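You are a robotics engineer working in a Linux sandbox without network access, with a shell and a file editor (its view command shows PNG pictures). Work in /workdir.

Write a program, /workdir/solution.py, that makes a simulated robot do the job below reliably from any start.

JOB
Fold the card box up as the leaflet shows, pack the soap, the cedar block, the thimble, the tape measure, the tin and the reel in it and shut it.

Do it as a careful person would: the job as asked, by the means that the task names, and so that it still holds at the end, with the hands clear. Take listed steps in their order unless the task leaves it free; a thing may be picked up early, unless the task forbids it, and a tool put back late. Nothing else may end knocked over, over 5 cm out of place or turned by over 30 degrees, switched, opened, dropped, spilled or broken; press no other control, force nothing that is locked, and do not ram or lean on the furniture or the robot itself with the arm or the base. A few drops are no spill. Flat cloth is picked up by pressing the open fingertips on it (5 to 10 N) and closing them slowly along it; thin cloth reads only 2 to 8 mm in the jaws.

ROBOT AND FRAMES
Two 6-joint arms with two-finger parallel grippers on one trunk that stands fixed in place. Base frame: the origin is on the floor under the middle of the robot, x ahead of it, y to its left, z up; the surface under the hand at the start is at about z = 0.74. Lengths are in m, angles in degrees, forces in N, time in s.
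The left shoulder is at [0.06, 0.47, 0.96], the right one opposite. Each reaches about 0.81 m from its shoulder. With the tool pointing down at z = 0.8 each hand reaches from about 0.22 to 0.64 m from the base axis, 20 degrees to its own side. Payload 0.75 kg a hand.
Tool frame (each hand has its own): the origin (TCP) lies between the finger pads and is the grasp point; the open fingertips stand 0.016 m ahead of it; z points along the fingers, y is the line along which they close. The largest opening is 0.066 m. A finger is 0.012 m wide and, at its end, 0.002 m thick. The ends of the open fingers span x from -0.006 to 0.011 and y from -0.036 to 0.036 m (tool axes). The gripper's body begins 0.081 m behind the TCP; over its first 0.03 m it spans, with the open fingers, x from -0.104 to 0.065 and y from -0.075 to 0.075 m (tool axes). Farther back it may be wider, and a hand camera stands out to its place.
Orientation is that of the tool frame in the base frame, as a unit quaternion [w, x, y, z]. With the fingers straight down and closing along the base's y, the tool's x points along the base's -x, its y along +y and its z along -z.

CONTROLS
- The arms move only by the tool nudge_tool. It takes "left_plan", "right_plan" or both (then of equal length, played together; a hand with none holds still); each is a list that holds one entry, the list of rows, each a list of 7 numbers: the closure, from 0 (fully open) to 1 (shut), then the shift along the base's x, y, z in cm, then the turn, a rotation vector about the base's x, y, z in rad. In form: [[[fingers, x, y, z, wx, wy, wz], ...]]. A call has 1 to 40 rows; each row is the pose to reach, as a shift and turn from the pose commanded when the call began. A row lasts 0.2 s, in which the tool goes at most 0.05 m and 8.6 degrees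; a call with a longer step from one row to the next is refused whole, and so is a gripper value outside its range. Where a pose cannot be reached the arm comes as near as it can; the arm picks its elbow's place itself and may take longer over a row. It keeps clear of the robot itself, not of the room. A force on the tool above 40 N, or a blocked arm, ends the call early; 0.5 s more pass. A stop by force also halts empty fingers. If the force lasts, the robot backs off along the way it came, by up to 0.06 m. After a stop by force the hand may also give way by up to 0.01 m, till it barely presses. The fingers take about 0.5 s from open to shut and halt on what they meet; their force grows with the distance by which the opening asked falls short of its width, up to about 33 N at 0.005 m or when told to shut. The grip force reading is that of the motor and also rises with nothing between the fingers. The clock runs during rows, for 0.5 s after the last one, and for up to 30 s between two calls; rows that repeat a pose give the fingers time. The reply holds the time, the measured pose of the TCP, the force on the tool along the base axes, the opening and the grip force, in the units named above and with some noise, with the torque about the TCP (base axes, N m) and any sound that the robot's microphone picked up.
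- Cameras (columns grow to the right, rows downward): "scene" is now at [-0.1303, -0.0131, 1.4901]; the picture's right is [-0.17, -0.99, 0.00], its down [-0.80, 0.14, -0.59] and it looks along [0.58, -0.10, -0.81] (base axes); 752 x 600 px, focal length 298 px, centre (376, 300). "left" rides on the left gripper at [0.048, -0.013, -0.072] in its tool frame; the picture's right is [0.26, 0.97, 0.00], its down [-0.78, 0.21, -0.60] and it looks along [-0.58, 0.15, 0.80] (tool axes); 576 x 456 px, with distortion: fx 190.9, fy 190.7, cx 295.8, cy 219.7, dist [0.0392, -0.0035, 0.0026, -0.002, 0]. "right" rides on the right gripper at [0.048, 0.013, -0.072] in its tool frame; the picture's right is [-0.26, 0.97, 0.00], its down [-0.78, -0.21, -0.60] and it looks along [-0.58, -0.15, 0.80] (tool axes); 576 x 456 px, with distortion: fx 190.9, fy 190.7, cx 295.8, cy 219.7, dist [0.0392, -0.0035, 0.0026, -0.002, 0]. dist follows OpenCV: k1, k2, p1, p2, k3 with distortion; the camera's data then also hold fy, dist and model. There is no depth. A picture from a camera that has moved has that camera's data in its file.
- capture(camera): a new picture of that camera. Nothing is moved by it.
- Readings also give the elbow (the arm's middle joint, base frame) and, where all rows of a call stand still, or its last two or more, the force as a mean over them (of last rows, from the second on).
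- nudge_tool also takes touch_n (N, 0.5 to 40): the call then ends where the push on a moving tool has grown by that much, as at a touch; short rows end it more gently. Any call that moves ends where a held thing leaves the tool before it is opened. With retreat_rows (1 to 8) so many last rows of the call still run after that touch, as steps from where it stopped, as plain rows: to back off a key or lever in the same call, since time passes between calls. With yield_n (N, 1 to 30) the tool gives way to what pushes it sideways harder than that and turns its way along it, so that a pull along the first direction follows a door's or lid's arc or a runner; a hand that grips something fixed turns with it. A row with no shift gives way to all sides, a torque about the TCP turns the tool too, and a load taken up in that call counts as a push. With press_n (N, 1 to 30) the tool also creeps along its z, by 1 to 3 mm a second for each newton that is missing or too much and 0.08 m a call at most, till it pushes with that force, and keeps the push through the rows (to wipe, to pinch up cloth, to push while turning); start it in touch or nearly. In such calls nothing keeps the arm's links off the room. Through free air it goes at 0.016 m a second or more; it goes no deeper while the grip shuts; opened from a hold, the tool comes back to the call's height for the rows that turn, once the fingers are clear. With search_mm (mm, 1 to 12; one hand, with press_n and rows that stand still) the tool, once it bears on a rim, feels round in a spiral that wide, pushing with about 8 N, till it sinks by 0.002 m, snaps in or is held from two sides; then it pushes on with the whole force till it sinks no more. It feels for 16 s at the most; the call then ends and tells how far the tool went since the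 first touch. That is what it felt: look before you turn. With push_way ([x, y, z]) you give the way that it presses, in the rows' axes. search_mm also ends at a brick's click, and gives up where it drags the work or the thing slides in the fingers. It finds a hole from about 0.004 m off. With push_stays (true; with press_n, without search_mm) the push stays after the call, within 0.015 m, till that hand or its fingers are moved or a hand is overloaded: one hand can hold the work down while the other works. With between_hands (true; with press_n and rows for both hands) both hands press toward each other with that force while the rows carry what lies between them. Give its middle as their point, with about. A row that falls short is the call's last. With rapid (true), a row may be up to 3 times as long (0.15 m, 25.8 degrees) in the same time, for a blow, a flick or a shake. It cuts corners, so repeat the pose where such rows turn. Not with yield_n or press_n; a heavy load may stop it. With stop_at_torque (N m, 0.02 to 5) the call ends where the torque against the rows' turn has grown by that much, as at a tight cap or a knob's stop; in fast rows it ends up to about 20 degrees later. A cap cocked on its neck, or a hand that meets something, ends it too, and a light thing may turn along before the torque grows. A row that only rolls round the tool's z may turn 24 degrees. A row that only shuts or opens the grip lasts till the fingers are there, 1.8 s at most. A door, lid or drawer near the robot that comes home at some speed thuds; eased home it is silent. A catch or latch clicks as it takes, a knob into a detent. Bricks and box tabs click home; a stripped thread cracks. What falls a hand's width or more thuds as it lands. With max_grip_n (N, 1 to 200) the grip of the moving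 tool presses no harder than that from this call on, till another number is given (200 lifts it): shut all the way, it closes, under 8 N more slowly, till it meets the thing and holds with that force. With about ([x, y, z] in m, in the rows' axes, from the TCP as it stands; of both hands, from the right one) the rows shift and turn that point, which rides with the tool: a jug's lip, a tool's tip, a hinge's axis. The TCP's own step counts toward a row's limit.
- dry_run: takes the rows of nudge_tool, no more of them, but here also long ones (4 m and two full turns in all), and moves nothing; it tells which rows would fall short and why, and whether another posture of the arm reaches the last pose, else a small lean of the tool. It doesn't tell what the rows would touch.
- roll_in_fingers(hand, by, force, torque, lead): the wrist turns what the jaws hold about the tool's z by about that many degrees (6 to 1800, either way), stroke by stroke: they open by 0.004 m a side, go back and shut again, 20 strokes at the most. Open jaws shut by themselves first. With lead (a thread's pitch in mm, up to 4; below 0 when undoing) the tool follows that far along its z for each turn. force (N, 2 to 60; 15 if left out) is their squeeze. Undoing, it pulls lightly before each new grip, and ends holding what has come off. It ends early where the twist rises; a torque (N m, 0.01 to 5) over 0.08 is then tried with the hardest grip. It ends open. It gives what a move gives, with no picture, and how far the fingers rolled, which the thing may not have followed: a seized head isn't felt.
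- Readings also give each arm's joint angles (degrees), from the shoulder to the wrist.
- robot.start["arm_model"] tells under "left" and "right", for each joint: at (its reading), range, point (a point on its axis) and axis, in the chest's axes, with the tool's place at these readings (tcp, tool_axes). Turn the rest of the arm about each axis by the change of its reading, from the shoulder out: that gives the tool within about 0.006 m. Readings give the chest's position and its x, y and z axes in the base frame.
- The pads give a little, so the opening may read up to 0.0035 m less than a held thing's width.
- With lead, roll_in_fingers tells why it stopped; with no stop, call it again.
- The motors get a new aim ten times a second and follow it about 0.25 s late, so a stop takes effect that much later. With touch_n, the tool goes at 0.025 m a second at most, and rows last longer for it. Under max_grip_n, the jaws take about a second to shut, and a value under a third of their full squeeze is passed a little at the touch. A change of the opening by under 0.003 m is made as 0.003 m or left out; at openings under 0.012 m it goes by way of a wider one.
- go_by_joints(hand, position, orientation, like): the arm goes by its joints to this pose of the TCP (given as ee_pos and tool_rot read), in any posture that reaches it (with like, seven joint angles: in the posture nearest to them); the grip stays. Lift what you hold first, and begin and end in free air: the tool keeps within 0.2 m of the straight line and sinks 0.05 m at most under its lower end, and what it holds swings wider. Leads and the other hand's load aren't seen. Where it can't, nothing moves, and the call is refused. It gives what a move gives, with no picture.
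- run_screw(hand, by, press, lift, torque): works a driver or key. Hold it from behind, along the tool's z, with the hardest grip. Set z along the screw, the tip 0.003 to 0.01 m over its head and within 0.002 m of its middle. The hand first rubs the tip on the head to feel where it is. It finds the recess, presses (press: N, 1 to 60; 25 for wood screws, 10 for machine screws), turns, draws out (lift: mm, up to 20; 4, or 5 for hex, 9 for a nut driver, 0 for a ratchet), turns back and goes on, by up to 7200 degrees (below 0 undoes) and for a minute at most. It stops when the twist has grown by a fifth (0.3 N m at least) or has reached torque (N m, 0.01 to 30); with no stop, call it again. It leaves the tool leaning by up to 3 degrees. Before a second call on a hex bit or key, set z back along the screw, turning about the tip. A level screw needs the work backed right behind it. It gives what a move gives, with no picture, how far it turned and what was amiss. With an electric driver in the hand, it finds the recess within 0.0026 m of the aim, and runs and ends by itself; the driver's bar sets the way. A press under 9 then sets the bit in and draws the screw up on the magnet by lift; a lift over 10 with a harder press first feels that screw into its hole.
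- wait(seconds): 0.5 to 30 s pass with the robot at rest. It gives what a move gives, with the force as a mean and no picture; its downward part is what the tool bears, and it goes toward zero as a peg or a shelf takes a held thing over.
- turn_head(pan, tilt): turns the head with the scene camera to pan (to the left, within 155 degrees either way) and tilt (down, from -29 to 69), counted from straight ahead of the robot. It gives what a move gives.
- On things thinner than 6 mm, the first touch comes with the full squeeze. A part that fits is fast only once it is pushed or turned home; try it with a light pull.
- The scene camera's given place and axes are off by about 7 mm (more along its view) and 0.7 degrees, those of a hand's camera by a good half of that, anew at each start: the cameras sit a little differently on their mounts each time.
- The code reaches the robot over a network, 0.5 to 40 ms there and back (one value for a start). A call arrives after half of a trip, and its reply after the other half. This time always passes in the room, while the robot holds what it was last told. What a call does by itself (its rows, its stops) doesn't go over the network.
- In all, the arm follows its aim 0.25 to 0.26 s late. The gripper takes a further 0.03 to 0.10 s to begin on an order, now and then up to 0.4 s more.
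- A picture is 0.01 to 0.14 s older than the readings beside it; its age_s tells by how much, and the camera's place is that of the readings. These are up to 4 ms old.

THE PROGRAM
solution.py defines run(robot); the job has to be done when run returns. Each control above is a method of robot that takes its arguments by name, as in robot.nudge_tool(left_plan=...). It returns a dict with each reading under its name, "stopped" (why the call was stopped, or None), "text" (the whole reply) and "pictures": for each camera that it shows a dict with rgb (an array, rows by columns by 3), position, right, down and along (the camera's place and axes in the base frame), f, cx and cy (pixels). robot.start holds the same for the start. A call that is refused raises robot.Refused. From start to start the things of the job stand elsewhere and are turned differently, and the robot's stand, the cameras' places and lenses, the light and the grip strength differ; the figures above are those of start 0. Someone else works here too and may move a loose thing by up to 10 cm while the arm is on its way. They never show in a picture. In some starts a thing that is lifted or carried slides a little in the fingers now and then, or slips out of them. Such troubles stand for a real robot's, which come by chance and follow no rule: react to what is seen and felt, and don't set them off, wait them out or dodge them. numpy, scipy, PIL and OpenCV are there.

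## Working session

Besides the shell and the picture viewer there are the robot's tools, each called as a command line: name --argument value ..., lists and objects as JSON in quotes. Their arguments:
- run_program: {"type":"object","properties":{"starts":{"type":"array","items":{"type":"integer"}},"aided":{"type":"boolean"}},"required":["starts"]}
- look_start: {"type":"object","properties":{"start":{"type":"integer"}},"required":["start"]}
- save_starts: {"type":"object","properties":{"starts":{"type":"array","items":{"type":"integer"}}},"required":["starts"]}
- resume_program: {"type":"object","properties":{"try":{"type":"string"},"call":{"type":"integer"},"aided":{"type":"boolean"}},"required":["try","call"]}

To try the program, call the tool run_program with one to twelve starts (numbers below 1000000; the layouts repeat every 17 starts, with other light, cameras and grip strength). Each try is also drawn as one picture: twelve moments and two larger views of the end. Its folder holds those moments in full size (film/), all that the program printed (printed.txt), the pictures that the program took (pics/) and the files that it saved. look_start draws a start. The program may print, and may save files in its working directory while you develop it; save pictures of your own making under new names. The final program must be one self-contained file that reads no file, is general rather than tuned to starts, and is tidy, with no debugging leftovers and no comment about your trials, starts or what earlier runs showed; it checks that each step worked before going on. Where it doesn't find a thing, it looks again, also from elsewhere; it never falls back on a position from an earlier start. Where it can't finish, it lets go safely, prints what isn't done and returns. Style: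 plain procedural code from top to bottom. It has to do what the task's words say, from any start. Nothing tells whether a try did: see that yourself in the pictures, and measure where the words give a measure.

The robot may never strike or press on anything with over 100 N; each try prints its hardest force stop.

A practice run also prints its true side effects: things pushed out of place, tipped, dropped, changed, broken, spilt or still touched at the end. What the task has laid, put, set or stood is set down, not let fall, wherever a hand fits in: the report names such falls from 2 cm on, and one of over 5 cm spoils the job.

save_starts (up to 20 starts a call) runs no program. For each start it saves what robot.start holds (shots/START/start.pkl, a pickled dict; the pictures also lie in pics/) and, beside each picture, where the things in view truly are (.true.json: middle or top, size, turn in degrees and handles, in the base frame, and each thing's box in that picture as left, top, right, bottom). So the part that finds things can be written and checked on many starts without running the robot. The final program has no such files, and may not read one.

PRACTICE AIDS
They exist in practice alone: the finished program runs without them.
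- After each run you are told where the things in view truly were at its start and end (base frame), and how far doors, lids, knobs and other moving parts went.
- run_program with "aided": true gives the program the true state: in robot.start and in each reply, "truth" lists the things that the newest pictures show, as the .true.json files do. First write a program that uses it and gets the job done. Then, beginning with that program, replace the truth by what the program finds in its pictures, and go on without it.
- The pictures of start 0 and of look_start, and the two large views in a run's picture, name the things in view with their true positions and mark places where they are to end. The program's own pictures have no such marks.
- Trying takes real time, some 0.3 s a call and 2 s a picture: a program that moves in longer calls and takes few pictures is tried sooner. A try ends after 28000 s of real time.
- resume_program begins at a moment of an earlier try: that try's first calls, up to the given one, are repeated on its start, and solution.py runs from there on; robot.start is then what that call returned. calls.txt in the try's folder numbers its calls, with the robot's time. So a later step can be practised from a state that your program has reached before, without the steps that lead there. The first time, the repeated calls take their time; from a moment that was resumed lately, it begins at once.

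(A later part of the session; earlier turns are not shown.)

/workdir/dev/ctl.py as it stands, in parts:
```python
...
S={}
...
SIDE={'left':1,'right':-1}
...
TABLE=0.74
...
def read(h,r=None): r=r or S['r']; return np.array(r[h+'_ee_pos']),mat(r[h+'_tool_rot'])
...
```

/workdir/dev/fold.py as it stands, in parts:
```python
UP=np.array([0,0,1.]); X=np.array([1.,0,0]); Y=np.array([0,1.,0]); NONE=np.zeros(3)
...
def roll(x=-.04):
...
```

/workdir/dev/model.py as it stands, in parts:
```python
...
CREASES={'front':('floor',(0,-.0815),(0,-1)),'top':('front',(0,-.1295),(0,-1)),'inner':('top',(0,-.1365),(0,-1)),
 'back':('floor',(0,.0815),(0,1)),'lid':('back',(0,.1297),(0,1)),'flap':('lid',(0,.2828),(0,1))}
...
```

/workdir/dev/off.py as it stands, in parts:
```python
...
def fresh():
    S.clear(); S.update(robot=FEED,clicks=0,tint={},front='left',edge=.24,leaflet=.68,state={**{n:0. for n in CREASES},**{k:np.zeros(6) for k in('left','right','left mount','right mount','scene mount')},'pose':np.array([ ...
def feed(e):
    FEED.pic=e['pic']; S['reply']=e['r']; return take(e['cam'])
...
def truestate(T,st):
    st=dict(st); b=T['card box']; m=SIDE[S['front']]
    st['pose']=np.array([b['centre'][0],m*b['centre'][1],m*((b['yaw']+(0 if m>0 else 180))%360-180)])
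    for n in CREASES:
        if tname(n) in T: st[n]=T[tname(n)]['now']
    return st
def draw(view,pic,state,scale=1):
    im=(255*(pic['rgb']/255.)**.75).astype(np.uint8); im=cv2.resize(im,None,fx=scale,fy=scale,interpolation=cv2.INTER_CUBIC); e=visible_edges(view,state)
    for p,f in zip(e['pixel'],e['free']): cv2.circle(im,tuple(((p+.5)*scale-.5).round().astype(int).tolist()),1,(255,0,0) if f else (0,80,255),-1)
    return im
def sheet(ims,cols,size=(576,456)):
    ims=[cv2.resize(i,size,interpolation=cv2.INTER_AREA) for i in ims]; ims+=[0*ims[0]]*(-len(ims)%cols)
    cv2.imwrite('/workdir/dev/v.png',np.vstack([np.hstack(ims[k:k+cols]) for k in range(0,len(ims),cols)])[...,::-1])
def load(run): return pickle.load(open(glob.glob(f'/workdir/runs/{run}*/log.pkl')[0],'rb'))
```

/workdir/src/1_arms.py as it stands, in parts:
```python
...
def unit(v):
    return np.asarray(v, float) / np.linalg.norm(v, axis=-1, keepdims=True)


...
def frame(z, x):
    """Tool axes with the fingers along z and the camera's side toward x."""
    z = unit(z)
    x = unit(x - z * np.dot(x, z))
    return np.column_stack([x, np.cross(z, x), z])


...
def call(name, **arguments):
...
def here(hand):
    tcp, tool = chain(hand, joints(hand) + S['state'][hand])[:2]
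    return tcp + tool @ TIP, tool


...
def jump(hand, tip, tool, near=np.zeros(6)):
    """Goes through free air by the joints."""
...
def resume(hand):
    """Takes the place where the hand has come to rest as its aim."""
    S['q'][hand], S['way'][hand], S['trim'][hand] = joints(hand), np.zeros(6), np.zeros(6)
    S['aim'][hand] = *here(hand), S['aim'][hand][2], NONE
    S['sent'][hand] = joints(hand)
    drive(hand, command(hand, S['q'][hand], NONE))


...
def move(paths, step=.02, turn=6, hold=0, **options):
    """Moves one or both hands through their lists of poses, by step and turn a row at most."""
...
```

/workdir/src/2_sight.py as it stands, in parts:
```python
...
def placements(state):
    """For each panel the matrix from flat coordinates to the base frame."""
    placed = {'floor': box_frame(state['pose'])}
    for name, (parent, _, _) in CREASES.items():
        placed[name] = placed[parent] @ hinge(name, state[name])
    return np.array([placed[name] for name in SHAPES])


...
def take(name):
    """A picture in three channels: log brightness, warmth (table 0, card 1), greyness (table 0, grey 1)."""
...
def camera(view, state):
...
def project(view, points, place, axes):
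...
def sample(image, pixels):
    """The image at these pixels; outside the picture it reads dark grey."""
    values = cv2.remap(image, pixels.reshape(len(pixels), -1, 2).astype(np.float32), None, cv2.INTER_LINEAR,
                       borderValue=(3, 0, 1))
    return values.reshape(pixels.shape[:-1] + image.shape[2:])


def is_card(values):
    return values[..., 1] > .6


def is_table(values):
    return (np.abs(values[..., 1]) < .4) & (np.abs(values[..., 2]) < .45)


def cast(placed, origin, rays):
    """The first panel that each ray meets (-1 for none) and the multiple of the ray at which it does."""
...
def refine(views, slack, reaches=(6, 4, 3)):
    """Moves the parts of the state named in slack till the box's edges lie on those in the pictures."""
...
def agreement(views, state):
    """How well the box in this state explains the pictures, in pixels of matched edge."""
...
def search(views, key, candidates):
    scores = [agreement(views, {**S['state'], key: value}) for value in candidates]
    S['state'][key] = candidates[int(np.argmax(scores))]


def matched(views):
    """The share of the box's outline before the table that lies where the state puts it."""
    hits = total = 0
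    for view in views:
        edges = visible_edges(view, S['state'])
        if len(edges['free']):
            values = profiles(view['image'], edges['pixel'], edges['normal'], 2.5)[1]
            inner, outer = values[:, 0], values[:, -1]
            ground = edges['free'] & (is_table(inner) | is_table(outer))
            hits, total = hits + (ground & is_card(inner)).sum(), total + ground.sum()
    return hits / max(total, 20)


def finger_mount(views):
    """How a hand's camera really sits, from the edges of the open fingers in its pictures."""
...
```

View /workdir/dev/v.png

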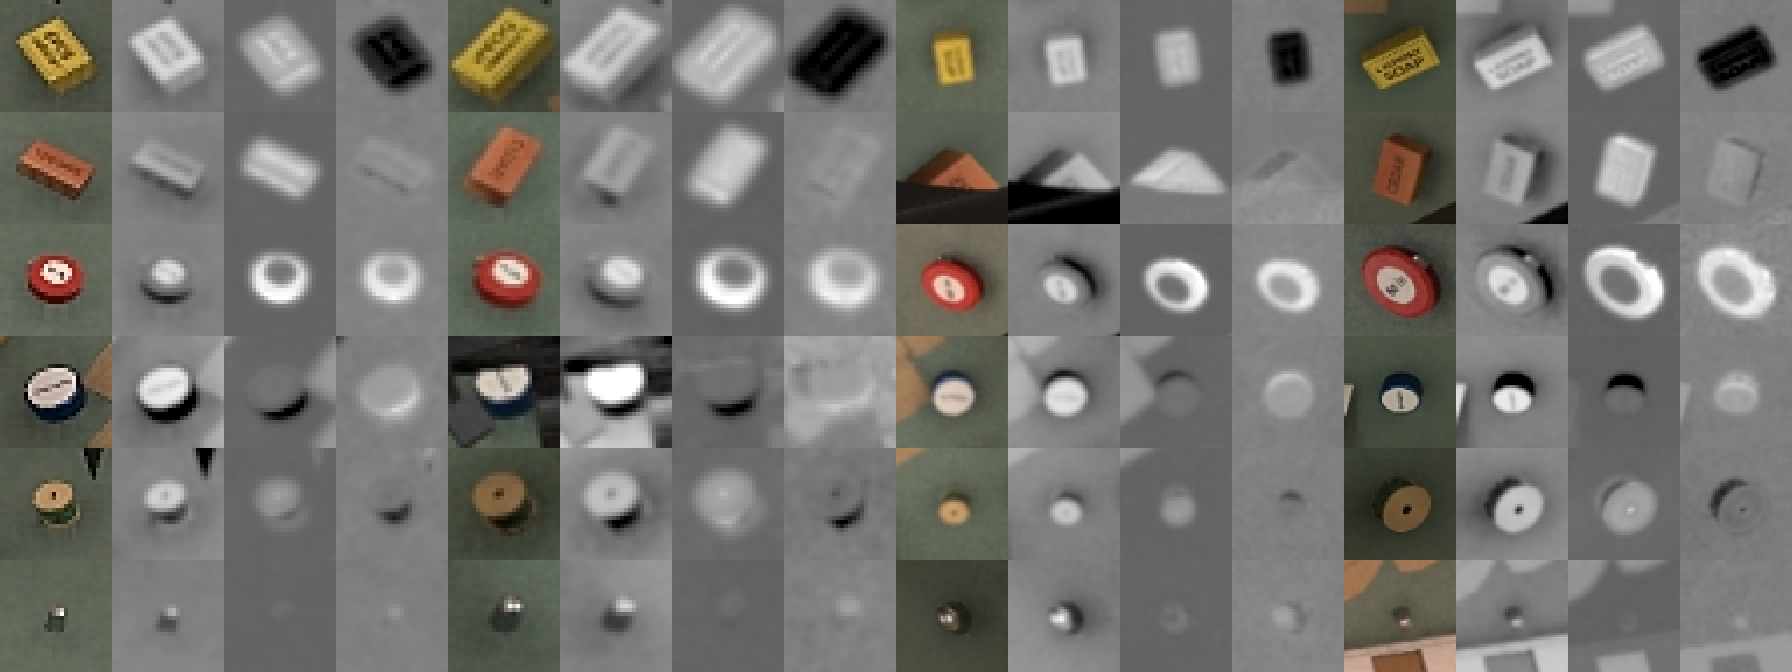

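```bash
cd /workdir/src && cat > 3_table.py <<'E'
# ---------------------------------------------------------------- the table and what stands on it

# length, width, height, whether round, and the test for its colours
THINGS = {
    'soap': (.058, .036, .020, False, lambda light, warm, grey, odd: (warm > .9) & (grey < -1.5)),
    'reel': (.030, .030, .024, True,
             lambda light, warm, grey, odd: odd & (warm < 1.45) & (grey < .3) & ((warm > .5) | (grey < -.7))),
    'tin': (.042, .042, .019, True, lambda light, warm, grey, odd: (warm < -.5) | ((light > .3) & (warm < .6) & (grey > .4))),
    'cedar block': (.056, .030, .018, False, lambda light, warm, grey, odd: (warm > 1.45) & (grey > -.1) & (grey < 1.1)),
    'tape measure': (.046, .046, .017, True, lambda light, warm, grey, odd: (warm > 1.6) & (grey > 1.3)),
    'thimble': (.019, .019, .023, True, lambda light, warm, grey, odd: odd)}


def top_view(view, x_range, y_range, height, step):
    """The picture as seen from above at this height: the grid's points and the image on it."""
    x, y = np.meshgrid(np.arange(*x_range, step), np.arange(*y_range, step), indexing='ij')
    points = np.dstack([x, y, np.full_like(x, TABLE + height)])
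    return points, sample(view['image'], project(view, points, *camera(view, S['state'])))


def disc(radius):
    return cv2.getStructuringElement(cv2.MORPH_ELLIPSE, (2 * int(radius) + 1,) * 2)


def largest(mask):
    count, labels, stats, _ = cv2.connectedComponentsWithStats(mask.astype(np.uint8))
    if count < 2:
        raise RuntimeError('nothing of the expected colour is in the picture')
    return labels == 1 + stats[1:, cv2.CC_STAT_AREA].argmax()


def survey(view):
    """Finds the table's edges and the leaflet; returns the points of the table that card covers."""
    points, image = top_view(view, (.18, .85), (-.75, .75), 0, .003)
    table = cv2.morphologyEx(is_table(image).astype(np.uint8), cv2.MORPH_OPEN, disc(2)) > 0
    x, y = points[:, 0, 0], points[0, :, 1]
    S['edge'] = x[table[:, np.abs(y) < .45].mean(1) > .2].min()
    across = y[table[(x > S['edge']) & (x < S['edge'] + .3)].mean(0) > .3]
    S['ends'] = across.min(), across.max()
    white = (image[..., 0] > np.median(image[table, 0]) + .4) & (image[..., 2] > .4) & (np.abs(points[..., 1]) < .4)
    leaflet = points[largest(cv2.morphologyEx(white.astype(np.uint8), cv2.MORPH_CLOSE, disc(1)))]
    S['leaflet'] = leaflet[:, 0].min()
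    S['leaflet outline'] = cv2.convexHull(leaflet[:, :2].astype(np.float32))[:, 0]
    card = is_card(image) & (points[..., 0] > S['edge'] + .01) & (np.abs(points[..., 1]) < .4)
    return points[largest(cv2.morphologyEx(card.astype(np.uint8), cv2.MORPH_OPEN, disc(2)))][:, :2]


def find_blank(view):
    """Finds the flat blank, and by the side on which its lid lies gives each hand its part."""
    covered = survey(view)
    axis = np.linalg.eigh(np.cov(covered.T))[1][:, 1]
    found = []
    for hand, m in SIDE.items():
        S['front'] = hand
        lid_way = axis * -np.sign(m * axis[1])
        middle = covered.mean(0) - .06 * lid_way
        S['state']['pose'] = np.array([middle[0], m * middle[1], np.degrees(np.arcsin(lid_way[0]))])
        refine([view], {'pose': [.03, .03, 8]}, (12, 8, 5, 3))
        found.append((matched([view]), hand, S['state']['pose']))
    share, S['front'], S['state']['pose'] = max(found, key=lambda f: f[0])
    S['lid'] = OTHER[S['front']]
    return share > .6


def outside_of(outline, points):
    """How far each point lies outside a convex outline (counter-clockwise)."""
    sides = unit(np.roll(outline, -1, 0) - outline)
    normals = np.column_stack([sides[:, 1], -sides[:, 0]])
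    return (points[..., :2] @ normals.T - (normals * outline).sum(1)).max(-1)


def locate(name, view, near=None):
    """Where the picture shows a thing, near a place or anywhere on the table: (x, y, turn) or None."""
    length, breadth, height, _, colours = THINGS[name]
    step = .002 if view['name'] == 'scene' else .001
    window = ((.18, .85), (-.75, .75)) if near is None else near[:2, None] + [-.15, .15]
    points, image = top_view(view, *window, height / 2, step)
    origin = camera(view, S['state'])[0]
    levels = np.clip(image * [40, 30, 30] + [0, 100, 128], 0, 255).astype(np.uint8)
    usual = (cv2.medianBlur(levels, 2 * int(.026 / step) + 1) - np.array([0, 100, 128])) / [40, 30, 30]
    odd = (np.abs(image - usual) > [.13, .3, .35]).any(-1)
    mask = colours(image[..., 0] - np.median(image[..., 0][is_table(image)]), image[..., 1], image[..., 2], odd)
    box = cast(placements(S['state']), origin, points[::2, ::2].reshape(-1, 3) - origin)[0] >= 0
    box = cv2.resize(box.reshape(points[::2, ::2].shape[:2]).astype(np.uint8), mask.shape[::-1], interpolation=0)
    allowed = ((points[..., 0] > S['edge']) & (points[..., 1] > S['ends'][0]) & (points[..., 1] < S['ends'][1])
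               & (outside_of(S['leaflet outline'], points) > .002) & (cv2.dilate(box, disc(.004 / step)) == 0))
    mask = (mask & allowed).astype(np.uint8)
    core, ring = disc(.55 * breadth / step), disc((.5 * length + .018) / step)
    ring -= np.pad(disc((.5 * length + .009) / step), (len(ring) - len(disc((.5 * length + .009) / step))) // 2)
    score = sum(k * cv2.filter2D(mask.astype(np.float32), -1, shape / shape.sum()) for k, shape in ((1, core), (-2, ring)))
    i, j = np.unravel_index(score.argmax(), score.shape)
    if score[i, j] < .25:
        return None
    near_peak = np.linalg.norm(points - points[i, j], axis=-1) < .6 * length + .014
    blob = largest(cv2.morphologyEx(mask, cv2.MORPH_CLOSE, disc(.003 / step)) * near_peak)
    moments = cv2.moments(cv2.convexHull(points[blob][:, :2].astype(np.float32)))
    slant = height * (points[i, j] - origin)[:2] / (origin[2] - points[i, j, 2])
    if not .5 < moments['m00'] / (breadth * (length + np.linalg.norm(slant))) < 1.6:
        return None
    spread = np.array([[moments['mu20'], moments['mu11']], [moments['mu11'], moments['mu02']]]) / moments['m00']
    long_way = np.linalg.eigh(spread - np.outer(slant, slant) / 12)[1][:, 1]
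    return np.array([moments['m10'] / moments['m00'], moments['m01'] / moments['m00'],
                     np.degrees(np.arctan2(long_way[1], long_way[0]))])


# ---------------------------------------------------------------- getting about

def rise(hand, height):
    """Lets go of any push and lifts the fingertips to this height over the table."""
    tip = S['aim'][hand][0]
    if tip[2] < TABLE + height:
        move({hand: [(tip + .008 * UP, None, None, NONE), (np.array([*tip[:2], TABLE + height]),)]})


def stand_back(hand):
    """Takes the hand out of the scene camera's view of the table."""
    rise(hand, .17)
    jump(hand, np.array([.33, .5 * SIDE[hand], 1.06]), frame(-UP, -X))


def overview():
    for hand in SIDE:
        if here(hand)[0][2] < 1.03 or abs(here(hand)[0][1]) < .45:
            stand_back(hand)
    return take('scene')


def calibrate():
    """Finds the blank, and from views of it how the cameras and the joint readings are off."""
    for hand in SIDE:
        resume(hand)
    for pan, tilt in ((0, 50), (8, 56), (-8, 44)):
        call('turn_head', pan=pan, tilt=tilt)
        views = [overview()]
        if find_blank(views[0]):
            break
    else:
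        raise RuntimeError('the blank was not found')
    for hand, s in SIDE.items():
        for tip, fingers, side in (((.36, .16, .90), (.2, -.5, -1), (-1, 0, 0)), ((.40, .07, .87), (0, -.5, -1), (0, 1, 0)),
                                   ((.42, .10, .88), (0, -.8, -1), (1, 0, 0)), ((.40, .14, .85), (0, -1.2, -1), (0, 1, 0)),
                                   ((.33, .02, .88), (.6, -.4, -1), (-1, 0, 0))):
            jump(hand, np.multiply(tip, [1, s, 1]), frame(np.multiply(fingers, [1, s, 1]), np.multiply(side, [1, s, 1])))
            views.append(take(hand))
        S['state'][hand + ' mount'] = finger_mount(views[-5:])
        stand_back(hand)
    arm = np.radians([1, 1, 1, 3, 3, 3])
    for reaches in ((35, 25, 15, 10, 6, 4, 3), (50, 35, 20, 12, 6, 4, 3)):
        refine(views, {'pose': [.02, .02, 3], 'left': arm, 'right': arm, 'scene mount': np.repeat([.007, .012], 3)}, reaches)
        if min(matched([view]) for view in views) > .5:
            survey(views[0])
            return
    raise RuntimeError('the cameras do not agree on the blank')


def begin(robot):
    S.clear()
    S.update(robot=robot, reply=robot.start, clicks=0, tint={}, sent={}, q={}, way={}, trim={},
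             aim={hand: (None, None, 0., NONE) for hand in SIDE},
             state={**{name: 0. for name in CREASES},
                    **{key: np.zeros(6) for key in ('left', 'right', 'left mount', 'right mount', 'scene mount')}})


E
cd /workdir; cat > /tmp/t2.py <<'E'
exec(open('/workdir/dev/off.py').read())
for i in range(17):
    s=pickle.load(open(f'shots/{i}/start.pkl','rb')); fresh(); t0=time.process_time()
    v=feed(dict(pic=s['pictures']['scene'],r=s,cam='scene')); ok=find_blank(v); t1=time.process_time()
    T={t['name']:t for t in json.load(open(f'shots/{i}/pics/000_scene.true.json'))['things']}
    o=''
    for n in THINGS:
        r=locate(n,v)
        o+=' %s:'%n[:3]+('none' if r is None else 'FALSE' if n not in T else '%.0f'%(1000*np.linalg.norm(r[:2]-T[n]['centre'][:2]))+('' if THINGS[n][3] else '/%.0f'%((r[2]-T[n]['yaw']+90)%180-90)))+('' if n in T else '(h)')
    print(i,ok,S['front'][0],'%.2f'%matched([v]),(S['state']['pose']-truestate(T,S['state'])['pose'])*[1000,1000,1],'%.3f %.2f %.2f %.3f'%(S['edge'],*S['ends'],S['leaflet']),o,'%.1f %.1f'%(t1-t0,time.process_time()-t1))
E
python3 /tmp/t2.py
```

```text
0 True l 1.00 [ 5.596 11.06  -0.558] 0.243 -0.63 0.56 0.642  soa:19/-0 ree:21 tin:16 ced:14/-2 tap:13 thi:17 0.1 1.3
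1 True r 0.71 [  49.77   127.673 -182.415] 0.249 -0.70 0.51 0.669  soa:23/6 ree:20 tin:23 ced:14/-0 tap:14 thi:10 0.1 0.9
2 True l 1.00 [-4.097  6.029  0.705] 0.234 -0.64 0.55 0.675  soa:6/1 ree:7 tin:none ced:8/2 tap:8 thi:12 0.1 1.0
3 True r 0.62 [ -5.043 121.69  177.038] 0.252 -0.64 0.57 0.654  soa:27/3 ree:37 tin:none ced:23/-1 tap:21 thi:none 0.1 0.9
4 True l 0.99 [-3.306  4.44   0.464] 0.237 -0.64 0.55 0.678  soa:3/2 ree:10 tin:none ced:4/-1 tap:6 thi:905 0.1 1.0
5 True l 0.99 [ 4.706  3.491 -0.173] 0.225 -0.69 0.50 0.627  soa:5/-3 ree:8 tin:4 ced:7/-1 tap:none thi:12 0.1 1.2
6 True r 0.99 [-2.039 12.112  0.676] 0.279 -0.66 0.53 0.666  soa:13/-1 ree:12 tin:14 ced:14/-0 tap:none thi:11 0.1 0.9
7 True l 0.94 [12.315  1.883  0.287] 0.246 -0.64 0.54 0.684  soa:1/11 ree:10 tin:7 ced:10/-1 tap:11 thi:none 0.1 0.9
8 True l 0.99 [-7.398 -7.823 -0.459] 0.276 -0.61 0.59 0.711  soa:5/-5 ree:6 tin:none ced:11/-2 tap:none thi:11 0.1 0.9
9 True r 0.62 [-18.728 145.061 177.854] 0.324 -0.65 0.53 0.729  soa:16/-0 ree:13 tin:19 ced:11/-0 tap:11 thi:none 0.1 0.9
10 True l 1.00 [ 3.637 -3.791  1.011] 0.240 -0.65 0.53 0.663  soa:7/-1 ree:3 tin:6 ced:14/-1 tap:10 thi:4 0.1 0.9
11 True r 0.98 [-2.993 -1.869  1.317] 0.273 -0.58 0.59 0.717  soa:3/-7 ree:5 tin:none ced:14/0 tap:none thi:414 0.1 1.0
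12 True l 1.00 [ 8.695 -7.201 -0.002] 0.291 -0.56 0.64 0.717  soa:14/2 ree:22 tin:15 ced:16/-2 tap:15 thi:none 0.1 0.8
13 True l 1.00 [ 5.778  3.605 -0.559] 0.237 -0.54 0.65 0.699  soa:15/-8 ree:16 tin:13 ced:9/-2 tap:none thi:9 0.1 0.9
14 True l 0.70 [-8.502 -5.09   0.679] 0.225 -0.65 0.53 0.609  soa:20/-2 ree:16 tin:26 ced:12/-4 tap:13 thi:894 0.1 0.9
15 True r 0.68 [-62.017 128.264 183.037] 0.210 -0.64 0.53 0.606  soa:15/-3 ree:16 tin:20 ced:16/-2 tap:12 thi:23 0.1 1.0
16 True l 1.00 [-10.781 -19.657   0.07 ] 0.216 -0.63 0.57 0.630  soa:14/16 ree:17 tin:none ced:26/1 tap:25 thi:21 0.1 1.0
```

```bash
cd /workdir; python3 - <<'E'
import re
s=open('src/2_sight.py').read()
s=s.replace('''def matched(views):''','''def search_pose(views, sizes):
    """Shifts and turns the box, in steps of these sizes, as long as it explains the pictures better."""
    for size in sizes:
        for _ in range(6):
            pose = S['state']['pose']
            steps = np.diag([size, size, 250 * size])
            search(views, 'pose', [pose, *(pose + steps), *(pose - steps)])
            if S['state']['pose'] is pose:
                break


def matched(views):''')
open('src/2_sight.py','w').write(s)
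s=open('src/3_table.py').read()
s=s.replace("        refine([view], {'pose': [.03, .03, 8]}, (12, 8, 5, 3))\n","        search_pose([view], (.02, .008))\n        refine([view], {'pose': [.03, .03, 8]})\n")
s=s.replace("    if score[i, j] < .25:\n","    S['dbg']=mask,score,(i,j),image\n    if score[i, j] < .25:\n")
open('src/3_table.py','w').write(s)
E
cat > /tmp/t3.py <<'E'
exec(open('/workdir/dev/off.py').read()); ims=[]
for i,n in((2,'tin'),(8,'tin'),(4,'thimble'),(14,'thimble'),(7,'thimble'),(9,'thimble')):
    s=pickle.load(open(f'shots/{i}/start.pkl','rb')); fresh()
    v=feed(dict(pic=s['pictures']['scene'],r=s,cam='scene')); ok=find_blank(v); r=locate(n,v); m,sc,(a,b),im=S['dbg']; print(i,n,r,sc.max(),matched([v]))
    o=np.repeat(np.clip(60*(im[...,:1]-2.5),0,255),3,2).astype(np.uint8); o[m>0,0]=255; cv2.circle(o,(int(b),int(a)),15,(0,255,0),1); ims.append(o[::-1,::-1])
sheet(ims,2,(750,335))
E
python3 /tmp/t3.py
```

```text
2 tin None 0.59351623 0.995850622406639
8 tin None 0.76363635 0.9787234042553191
4 thimble [ 0.769  0.469 92.598] 0.9154928 0.9914893617021276
14 thimble [  0.818   0.422 118.108] 0.9436618 0.6936936936936937
7 thimble None 0.83415085 0.9391304347826087
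9 thimble None 0.85812616 0.6772151898734177
```

View /workdir/dev/v.png

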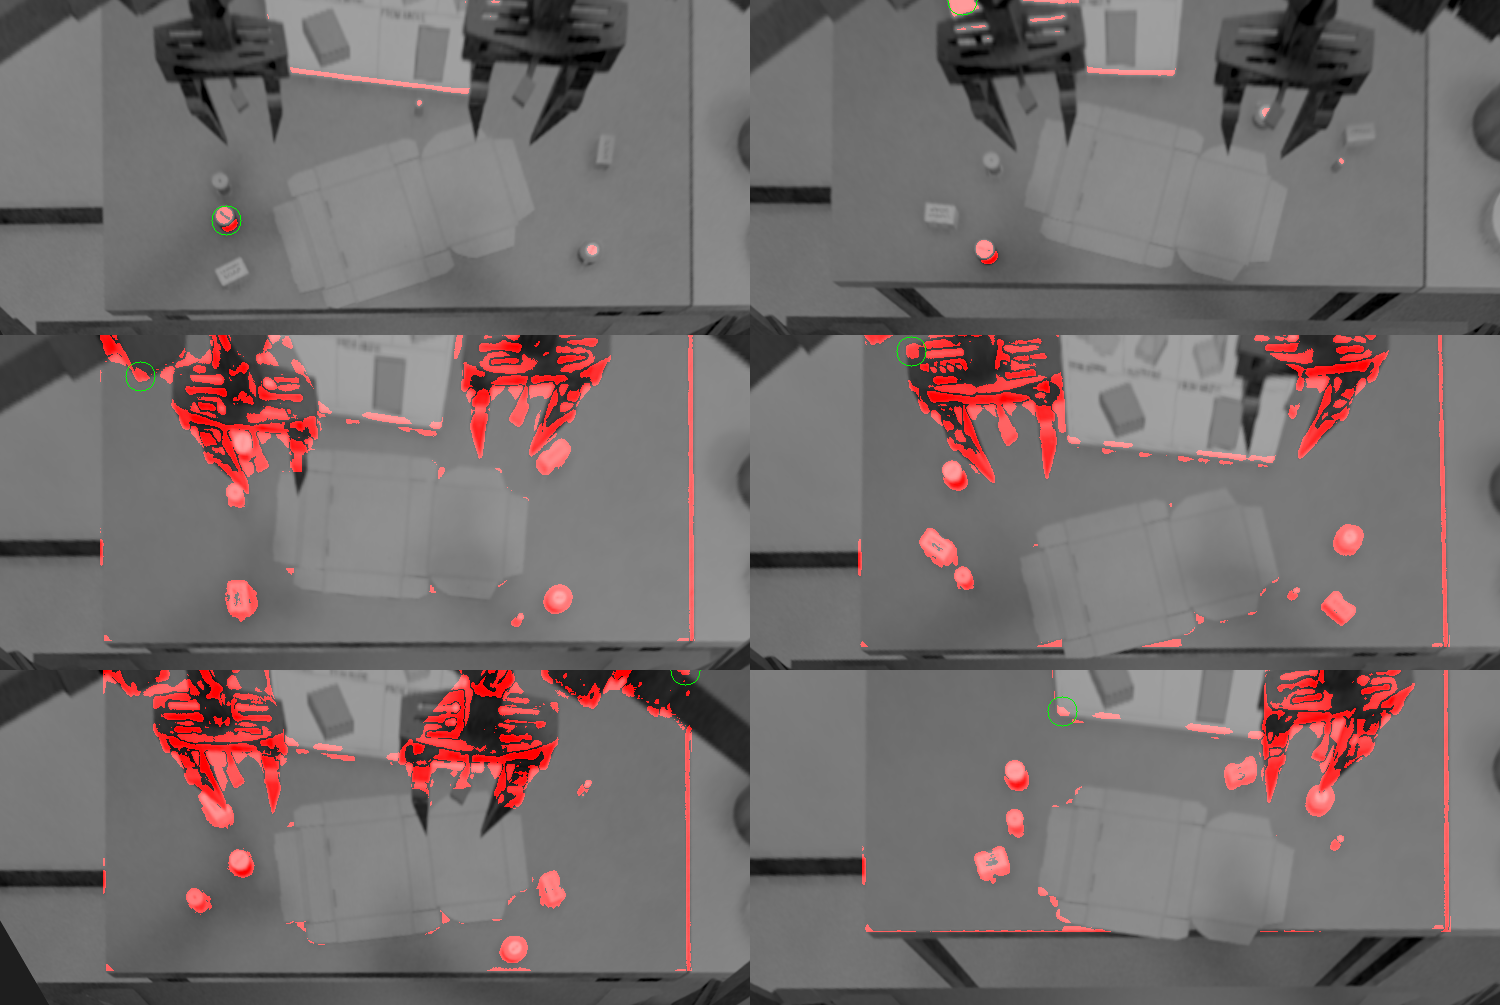

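```bash
cd /workdir; python3 - <<'E'
s=open('src/3_table.py').read()
a=s.index("    box = cast(placements"); b=s.index("    spread = np.array")
s=s[:a]+'''    rays = points[::2, ::2] - origin
    box = (cast(placements(S['state']), origin, rays.reshape(-1, 3))[0] >= 0).reshape(rays.shape[:2])
    box = cv2.dilate(cv2.resize(box.astype(np.uint8), mask.shape[::-1], interpolation=0), disc(.004 / step))
    ground = origin + (points - origin) * (TABLE - origin[2]) / (TABLE + height / 2 - origin[2])
    mask &= ((points[..., 0] > S['edge']) & (points[..., 1] > S['ends'][0]) & (points[..., 1] < S['ends'][1])
             & (outside_of(S['leaflet outline'], ground) > .004) & (box == 0))
    core, inner, ring = (disc(r / step) for r in (.55 * breadth, .5 * length + .009, .5 * length + .018))
    ring -= np.pad(inner, (len(ring) - len(inner)) // 2)
    clutter = 1.3 * mask + (.5 if name == 'thimble' else .25) * (2 - is_table(usual) - is_table(image))
    score = (cv2.filter2D(mask.astype(np.float32), -1, core / core.sum())
             - cv2.filter2D(clutter.astype(np.float32), -1, ring / ring.sum()))
    middle = points[np.unravel_index(score.argmax(), score.shape)]
    if score.max() < .2:
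        return None
    distance = np.linalg.norm(points - middle, axis=-1)
    labels = cv2.connectedComponents((mask & (distance < .6 * length + .014)).astype(np.uint8))[1]
    blob = np.isin(labels, labels[mask & (distance < .55 * breadth)])
    moments = cv2.moments(cv2.convexHull(points[blob][:, :2].astype(np.float32)))
    slant = height * (middle - origin)[:2] / (origin[2] - middle[2])
    if not .3 < moments['m00'] / (breadth * (length + np.linalg.norm(slant))) < 1.7:
        return None
'''+s[b:]
s=s.replace("    mask = colours(image[..., 0] - np.median(image[..., 0][is_table(image)]), image[..., 1], image[..., 2], odd)\n","    mask = colours(image[..., 0] - np.median(image[..., 0][is_table(image)]), image[..., 1], image[..., 2], odd)\n")
open('src/3_table.py','w').write(s)
E
python3 /tmp/t2.py | cut -c1-170; cat > /tmp/t3.py <<'E'
exec(open('/workdir/dev/off.py').read()); ims=[]
for i in(9,14,1,3):
    s=pickle.load(open(f'shots/{i}/start.pkl','rb')); fresh()
    v=feed(dict(pic=s['pictures']['scene'],r=s,cam='scene')); ok=find_blank(v)
    c=project(v,np.array([.43,-.03,.74]),*camera(v,S['state'])).astype(int)*3
    ims.append(draw(v,s['pictures']['scene'],S['state'],3)[c[1]-228:c[1]+228,c[0]-400:c[0]+400])
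sheet(ims,2,(800,456))
E
python3 /tmp/t3.py
```

```text
0 True l 1.00 [ 5.148 10.859 -0.528] 0.243 -0.63 0.56 0.642  soa:19/-0 ree:21 tin:16 ced:14/-2 tap:13 thi:17 0.3 1.5
1 True r 0.71 [  49.87   127.678 -182.531] 0.249 -0.70 0.51 0.669  soa:23/6 ree:20 tin:23 ced:14/-0 tap:14 thi:10 0.2 1.1
2 True l 1.00 [-4.225  5.973  0.71 ] 0.234 -0.64 0.55 0.675  soa:6/1 ree:7 tin:8 ced:8/2 tap:8 thi:12 0.3 1.1
3 True r 0.62 [ -4.81  121.79  176.901] 0.252 -0.64 0.57 0.654  soa:27/3 ree:38 tin:none ced:23/-1 tap:21 thi:318 0.2 1.1
4 True l 0.99 [-3.267  4.49   0.469] 0.237 -0.64 0.55 0.678  soa:3/2 ree:10 tin:8 ced:4/-1 tap:6 thi:7 0.2 1.1
5 True l 0.99 [ 4.35   3.701 -0.152] 0.225 -0.69 0.50 0.627  soa:5/-3 ree:8 tin:4 ced:7/-1 tap:10 thi:12 0.3 1.1
6 True r 0.99 [-1.852 12.074  0.705] 0.279 -0.66 0.53 0.666  soa:13/-1 ree:12 tin:14 ced:14/-0 tap:none thi:11 0.2 1.1
7 True l 0.94 [12.381  2.003  0.302] 0.246 -0.64 0.54 0.684  soa:1/13 ree:10 tin:7 ced:10/-1 tap:11 thi:12 0.3 1.1
8 True l 0.98 [-7.525 -7.905 -0.492] 0.276 -0.61 0.59 0.711  soa:5/-5 ree:6 tin:5 ced:11/-2 tap:9 thi:11 0.2 1.1
9 True r 0.68 [-24.576 144.698 180.245] 0.324 -0.65 0.53 0.729  soa:16/-0 ree:13 tin:19 ced:11/-0 tap:11 thi:8 0.3 1.2
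10 True l 1.00 [ 3.632 -3.721  1.015] 0.240 -0.65 0.53 0.663  soa:7/-1 ree:3 tin:6 ced:14/-1 tap:10 thi:4 0.3 1.2
11 True r 0.98 [-2.983 -1.796  1.301] 0.273 -0.58 0.59 0.717  soa:3/-6 ree:5 tin:none ced:14/0 tap:none thi:11 0.2 1.2
12 True l 1.00 [ 8.516 -7.305 -0.043] 0.291 -0.56 0.64 0.717  soa:14/2 ree:22 tin:15 ced:16/-2 tap:15 thi:459 0.2 1.1
13 True l 1.00 [ 5.737  3.807 -0.56 ] 0.237 -0.54 0.65 0.699  soa:15/-8 ree:16 tin:13 ced:9/-2 tap:none thi:9 0.3 1.2
14 True l 0.69 [-8.415 -4.881  0.687] 0.225 -0.65 0.53 0.609  soa:20/-2 ree:16 tin:26 ced:12/-4 tap:13 thi:16 0.3 1.3
15 False r 0.56 [-54.065 131.331 177.173] 0.210 -0.64 0.53 0.606  soa:15/-3 ree:16 tin:20 ced:16/-2 tap:12 thi:23 0.2 1.2
16 True l 1.00 [-11.032 -19.815   0.08 ] 0.216 -0.63 0.57 0.630  soa:14/16 ree:17 tin:21 ced:26/1 tap:25 thi:21 0.2 1.2
```

View /workdir/dev/v.png

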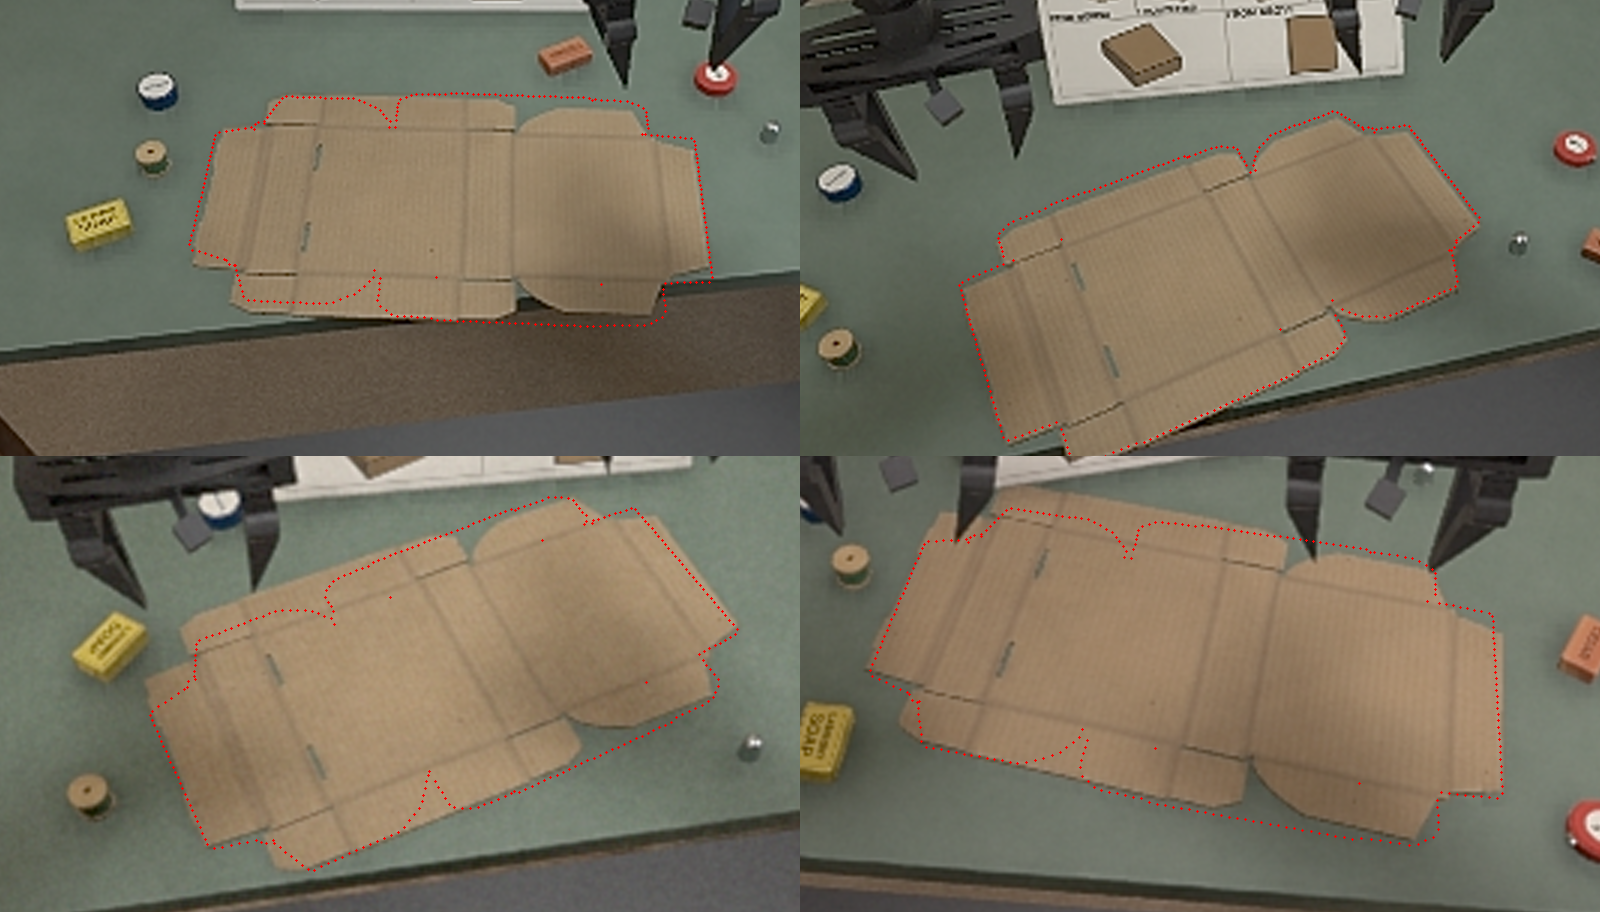

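```bash
cd /workdir; python3 - <<'E'
import json,numpy as np
for i in range(17):
    T={}
    for c in('scene','left','right'): T.update({t['name']:t for t in json.load(open(f'shots/{i}/pics/000_{c}.true.json'))['things']})
    b=T['card box']; c=np.array(b['centre']); a=np.radians(b['yaw']); R=np.array([[np.cos(a),np.sin(a)],[-np.sin(a),np.cos(a)]])
    f=lambda n,k='pivot':np.round(1000*R@(np.array(T['card box '+n][k])-c)[:2]) if 'card box '+n in T and k in T['card box '+n] else None
    print(i,b['size'],T.get('card box inside',{}).get('size'),f('wall top'),f('inner wall'),f('lid'),f('lid flap'),f('lid flap','centre'),f('right side','centre'),[T[n]['size'] for n in('soap','tin','thimble') if n in T])
E
```

```text
0 [0.193, 0.163, 0.003] [0.166, 0.126] [  -1. -129.] [  -1. -137.] None None None [120.  -0.] [[0.058, 0.036, 0.02], [0.042, 0.042, 0.019], [0.019, 0.019, 0.023]]
1 [0.193, 0.163, 0.003] [0.166, 0.126] [   0. -129.] [   0. -136.] None None None [121.  -0.] [[0.058, 0.036, 0.02], [0.042, 0.042, 0.019], [0.019, 0.019, 0.023]]
2 [0.193, 0.163, 0.003] [0.166, 0.126] [   0. -130.] [   0. -136.] None None None [121.   1.] [[0.058, 0.036, 0.02], [0.042, 0.042, 0.019], [0.019, 0.019, 0.023]]
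3 [0.193, 0.163, 0.003] [0.166, 0.126] None None [ -1. 130.] [ -1. 283.] [ -2. 302.] [121.   1.] [[0.058, 0.036, 0.02], [0.042, 0.042, 0.019], [0.019, 0.019, 0.023]]
4 [0.193, 0.163, 0.003] [0.166, 0.126] None None [ -1. 129.] [ -3. 282.] [ -2. 302.] [120.   0.] [[0.058, 0.036, 0.02], [0.042, 0.042, 0.019], [0.019, 0.019, 0.023]]
5 [0.193, 0.163, 0.003] [0.166, 0.126] [  -1. -129.] [   0. -136.] None None None [120.   0.] [[0.058, 0.036, 0.02], [0.042, 0.042, 0.019], [0.019, 0.019, 0.023]]
6 [0.193, 0.163, 0.003] [0.166, 0.126] None None [  1. 130.] [  2. 283.] [  2. 302.] None [[0.058, 0.036, 0.02], [0.042, 0.042, 0.019], [0.019, 0.019, 0.023]]
7 [0.193, 0.163, 0.003] [0.166, 0.126] [   0. -130.] [   1. -137.] None None None [121.   0.] [[0.058, 0.036, 0.02], [0.042, 0.042, 0.019], [0.019, 0.019, 0.023]]
8 [0.193, 0.163, 0.003] [0.166, 0.126] None None [ -0. 130.] [ -1. 283.] [ -1. 303.] [121.   0.] [[0.058, 0.036, 0.02], [0.042, 0.042, 0.019], [0.019, 0.019, 0.023]]
9 [0.193, 0.163, 0.003] [0.166, 0.126] None None [ -0. 130.] [ -0. 283.] [ -0. 303.] [121.   1.] [[0.058, 0.036, 0.02], [0.042, 0.042, 0.019], [0.019, 0.019, 0.023]]
10 [0.193, 0.163, 0.003] [0.166, 0.126] [   1. -129.] [   1. -137.] [ -1. 129.] [ -2. 282.] [ -3. 302.] None [[0.058, 0.036, 0.02], [0.042, 0.042, 0.019], [0.019, 0.019, 0.023]]
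11 [0.193, 0.163, 0.003] [0.166, 0.126] [  -1. -130.] [  -1. -136.] [  0. 129.] [  1. 282.] [  1. 302.] None [[0.058, 0.036, 0.02], [0.042, 0.042, 0.019], [0.019, 0.019, 0.023]]
12 [0.193, 0.163, 0.003] [0.166, 0.126] [   1. -130.] [   1. -137.] [ -1. 129.] None None None [[0.058, 0.036, 0.02], [0.042, 0.042, 0.019], [0.019, 0.019, 0.023]]
13 [0.193, 0.163, 0.003] [0.166, 0.126] [   0. -129.] None [  1. 130.] [  1. 283.] [ -0. 303.] None [[0.058, 0.036, 0.02], [0.042, 0.042, 0.019], [0.019, 0.019, 0.023]]
14 [0.193, 0.163, 0.003] [0.166, 0.126] [   1. -130.] [   1. -137.] [ -1. 130.] [ -1. 283.] [ -1. 302.] None [[0.058, 0.036, 0.02], [0.042, 0.042, 0.019], [0.019, 0.019, 0.023]]
15 [0.193, 0.163, 0.003] [0.166, 0.126] None None [  1. 130.] [  2. 283.] [  3. 302.] None [[0.058, 0.036, 0.02], [0.042, 0.042, 0.019], [0.019, 0.019, 0.023]]
16 [0.193, 0.163, 0.003] [0.166, 0.126] [  -1. -129.] [  -1. -136.] [ -0. 130.] [  0. 283.] [  1. 303.] [121.   0.] [[0.058, 0.036, 0.02], [0.042, 0.042, 0.019], [0.019, 0.019, 0.023]]
```

```bash
cd /workdir; ls src
python3 - <<'E'
s=open('src/3_table.py').read()
s=s.replace("""        S['state']['pose'] = np.array([middle[0], m * middle[1], np.degrees(np.arcsin(lid_way[0]))])
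        search_pose([view], (.02, .008))
        refine([view], {'pose': [.03, .03, 8]})
        found.append((matched([view]), hand, S['state']['pose']))
    share, S['front'], S['state']['pose'] = max(found, key=lambda f: f[0])
    S['lid'] = OTHER[S['front']]
    return share > .6
""","""        S['state'] = {**unfitted, 'pose': np.array([middle[0], m * middle[1], np.degrees(np.arcsin(lid_way[0]))])}
        refine([view], {'pose': [.03, .03, 8], 'scene mount': SCENE_SLACK}, (12, 8, 5, 3))
        found.append((agreement([view], S['state']), hand, S['state']))
    _, S['front'], S['state'] = max(found, key=lambda f: f[0])
    S['lid'] = OTHER[S['front']]
    return matched([view]) > .8
""")
s=s.replace("    found = []\n    for hand, m in","    found, unfitted = [], S['state']\n    for hand, m in")
s=s.replace("'scene mount': np.repeat([.007, .012], 3)}","'scene mount': SCENE_SLACK}")
s=s.replace("\n\ndef top_view","\nSCENE_SLACK = [.015, .01, .02, .012, .012, .012]\n\n\ndef top_view",1).replace("odd: odd)}\n\nSCENE","odd: odd)}\nSCENE")
open('src/3_table.py','w').write(s)
s=open('src/2_sight.py').read()
s=s.replace("""            inner, outer = values[:, 0], values[:, -1]
            ground = edges['free'] & (is_table(inner) | is_table(outer))
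""","""            inner, outer = values[:, 0], values[:, -1]
            ground = edges['free'] & (is_table(inner) | is_table(outer))
""")
open('src/2_sight.py','w').write(s)
E
python3 /tmp/t2.py | cut -c1-150
```

```text
1_arms.py
2_sight.py
3_table.py
0 True l 1.00 [ 8.102  9.957 -0.293] 0.243 -0.63 0.56 0.642  soa:13/-1 ree:18 tin:11 ced:15/-1 tap:13 thi:17 0.1 1.5
1 True l 1.00 [ 2.226  0.787 -0.481] 0.249 -0.70 0.51 0.669  soa:5/3 ree:7 tin:1 ced:4/-1 tap:5 thi:6 0.1 1.1
2 True l 1.00 [-4.717  6.165  0.673] 0.234 -0.64 0.55 0.675  soa:7/1 ree:8 tin:10 ced:8/3 tap:8 thi:none 0.2 1.1
3 True l 1.00 [5.233 7.509 0.23 ] 0.252 -0.64 0.57 0.654  soa:11/1 ree:16 tin:none ced:12/-0 tap:11 thi:68 0.1 1.1
4 True l 1.00 [-4.782  4.166  0.491] 0.237 -0.64 0.55 0.678  soa:4/1 ree:5 tin:8 ced:8/-0 tap:8 thi:9 0.2 1.2
5 True l 0.99 [ 8.444 -0.339 -0.126] 0.225 -0.69 0.50 0.627  soa:8/-2 ree:12 tin:8 ced:8/-1 tap:4 thi:8 0.2 1.2
6 True r 1.00 [-4.035 13.297  0.636] 0.279 -0.66 0.53 0.666  soa:15/-2 ree:13 tin:16 ced:15/-1 tap:none thi:14 0.1 1.2
7 True l 0.98 [11.685 -1.115  0.423] 0.246 -0.64 0.54 0.684  soa:4/12 ree:12 tin:11 ced:15/0 tap:12 thi:none 0.2 1.3
8 True l 1.00 [-7.125 -7.317 -0.488] 0.276 -0.61 0.59 0.711  soa:8/-3 ree:6 tin:8 ced:12/-3 tap:15 thi:16 0.2 1.2
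9 True l 0.99 [ 2.374 -7.003  0.398] 0.324 -0.65 0.53 0.729  soa:8/1 ree:8 tin:8 ced:6/-1 tap:5 thi:3 0.1 1.1
10 True l 1.00 [ 5.521 -2.077  0.824] 0.240 -0.65 0.53 0.663  soa:5/-1 ree:4 tin:4 ced:13/-1 tap:8 thi:5 0.1 1.2
11 True r 0.99 [-4.53   2.701  0.927] 0.273 -0.58 0.59 0.717  soa:5/-6 ree:4 tin:none ced:8/-0 tap:none thi:391 0.2 1.2
12 True l 0.99 [ 8.926 -6.414 -0.117] 0.291 -0.56 0.64 0.717  soa:12/1 ree:17 tin:14 ced:10/-4 tap:9 thi:458 0.1 1.1
13 True l 1.00 [ 6.096 -0.485 -0.35 ] 0.237 -0.54 0.65 0.699  soa:9/-8 ree:12 tin:9 ced:8/-1 tap:none thi:4 0.2 1.2
14 True l 1.00 [-4.633 -3.658  0.532] 0.225 -0.65 0.53 0.609  soa:8/-2 ree:4 tin:11 ced:4/-5 tap:3 thi:7 0.1 1.1
15 True l 1.00 [-7.561 -0.108 -0.314] 0.210 -0.64 0.53 0.606  soa:6/-1 ree:5 tin:9 ced:7/-4 tap:6 thi:14 0.1 1.2
16 True l 1.00 [ -9.726 -14.95   -0.268] 0.216 -0.63 0.57 0.630  soa:11/19 ree:15 tin:20 ced:17/-1 tap:19 thi:18 0.2 1.2
```

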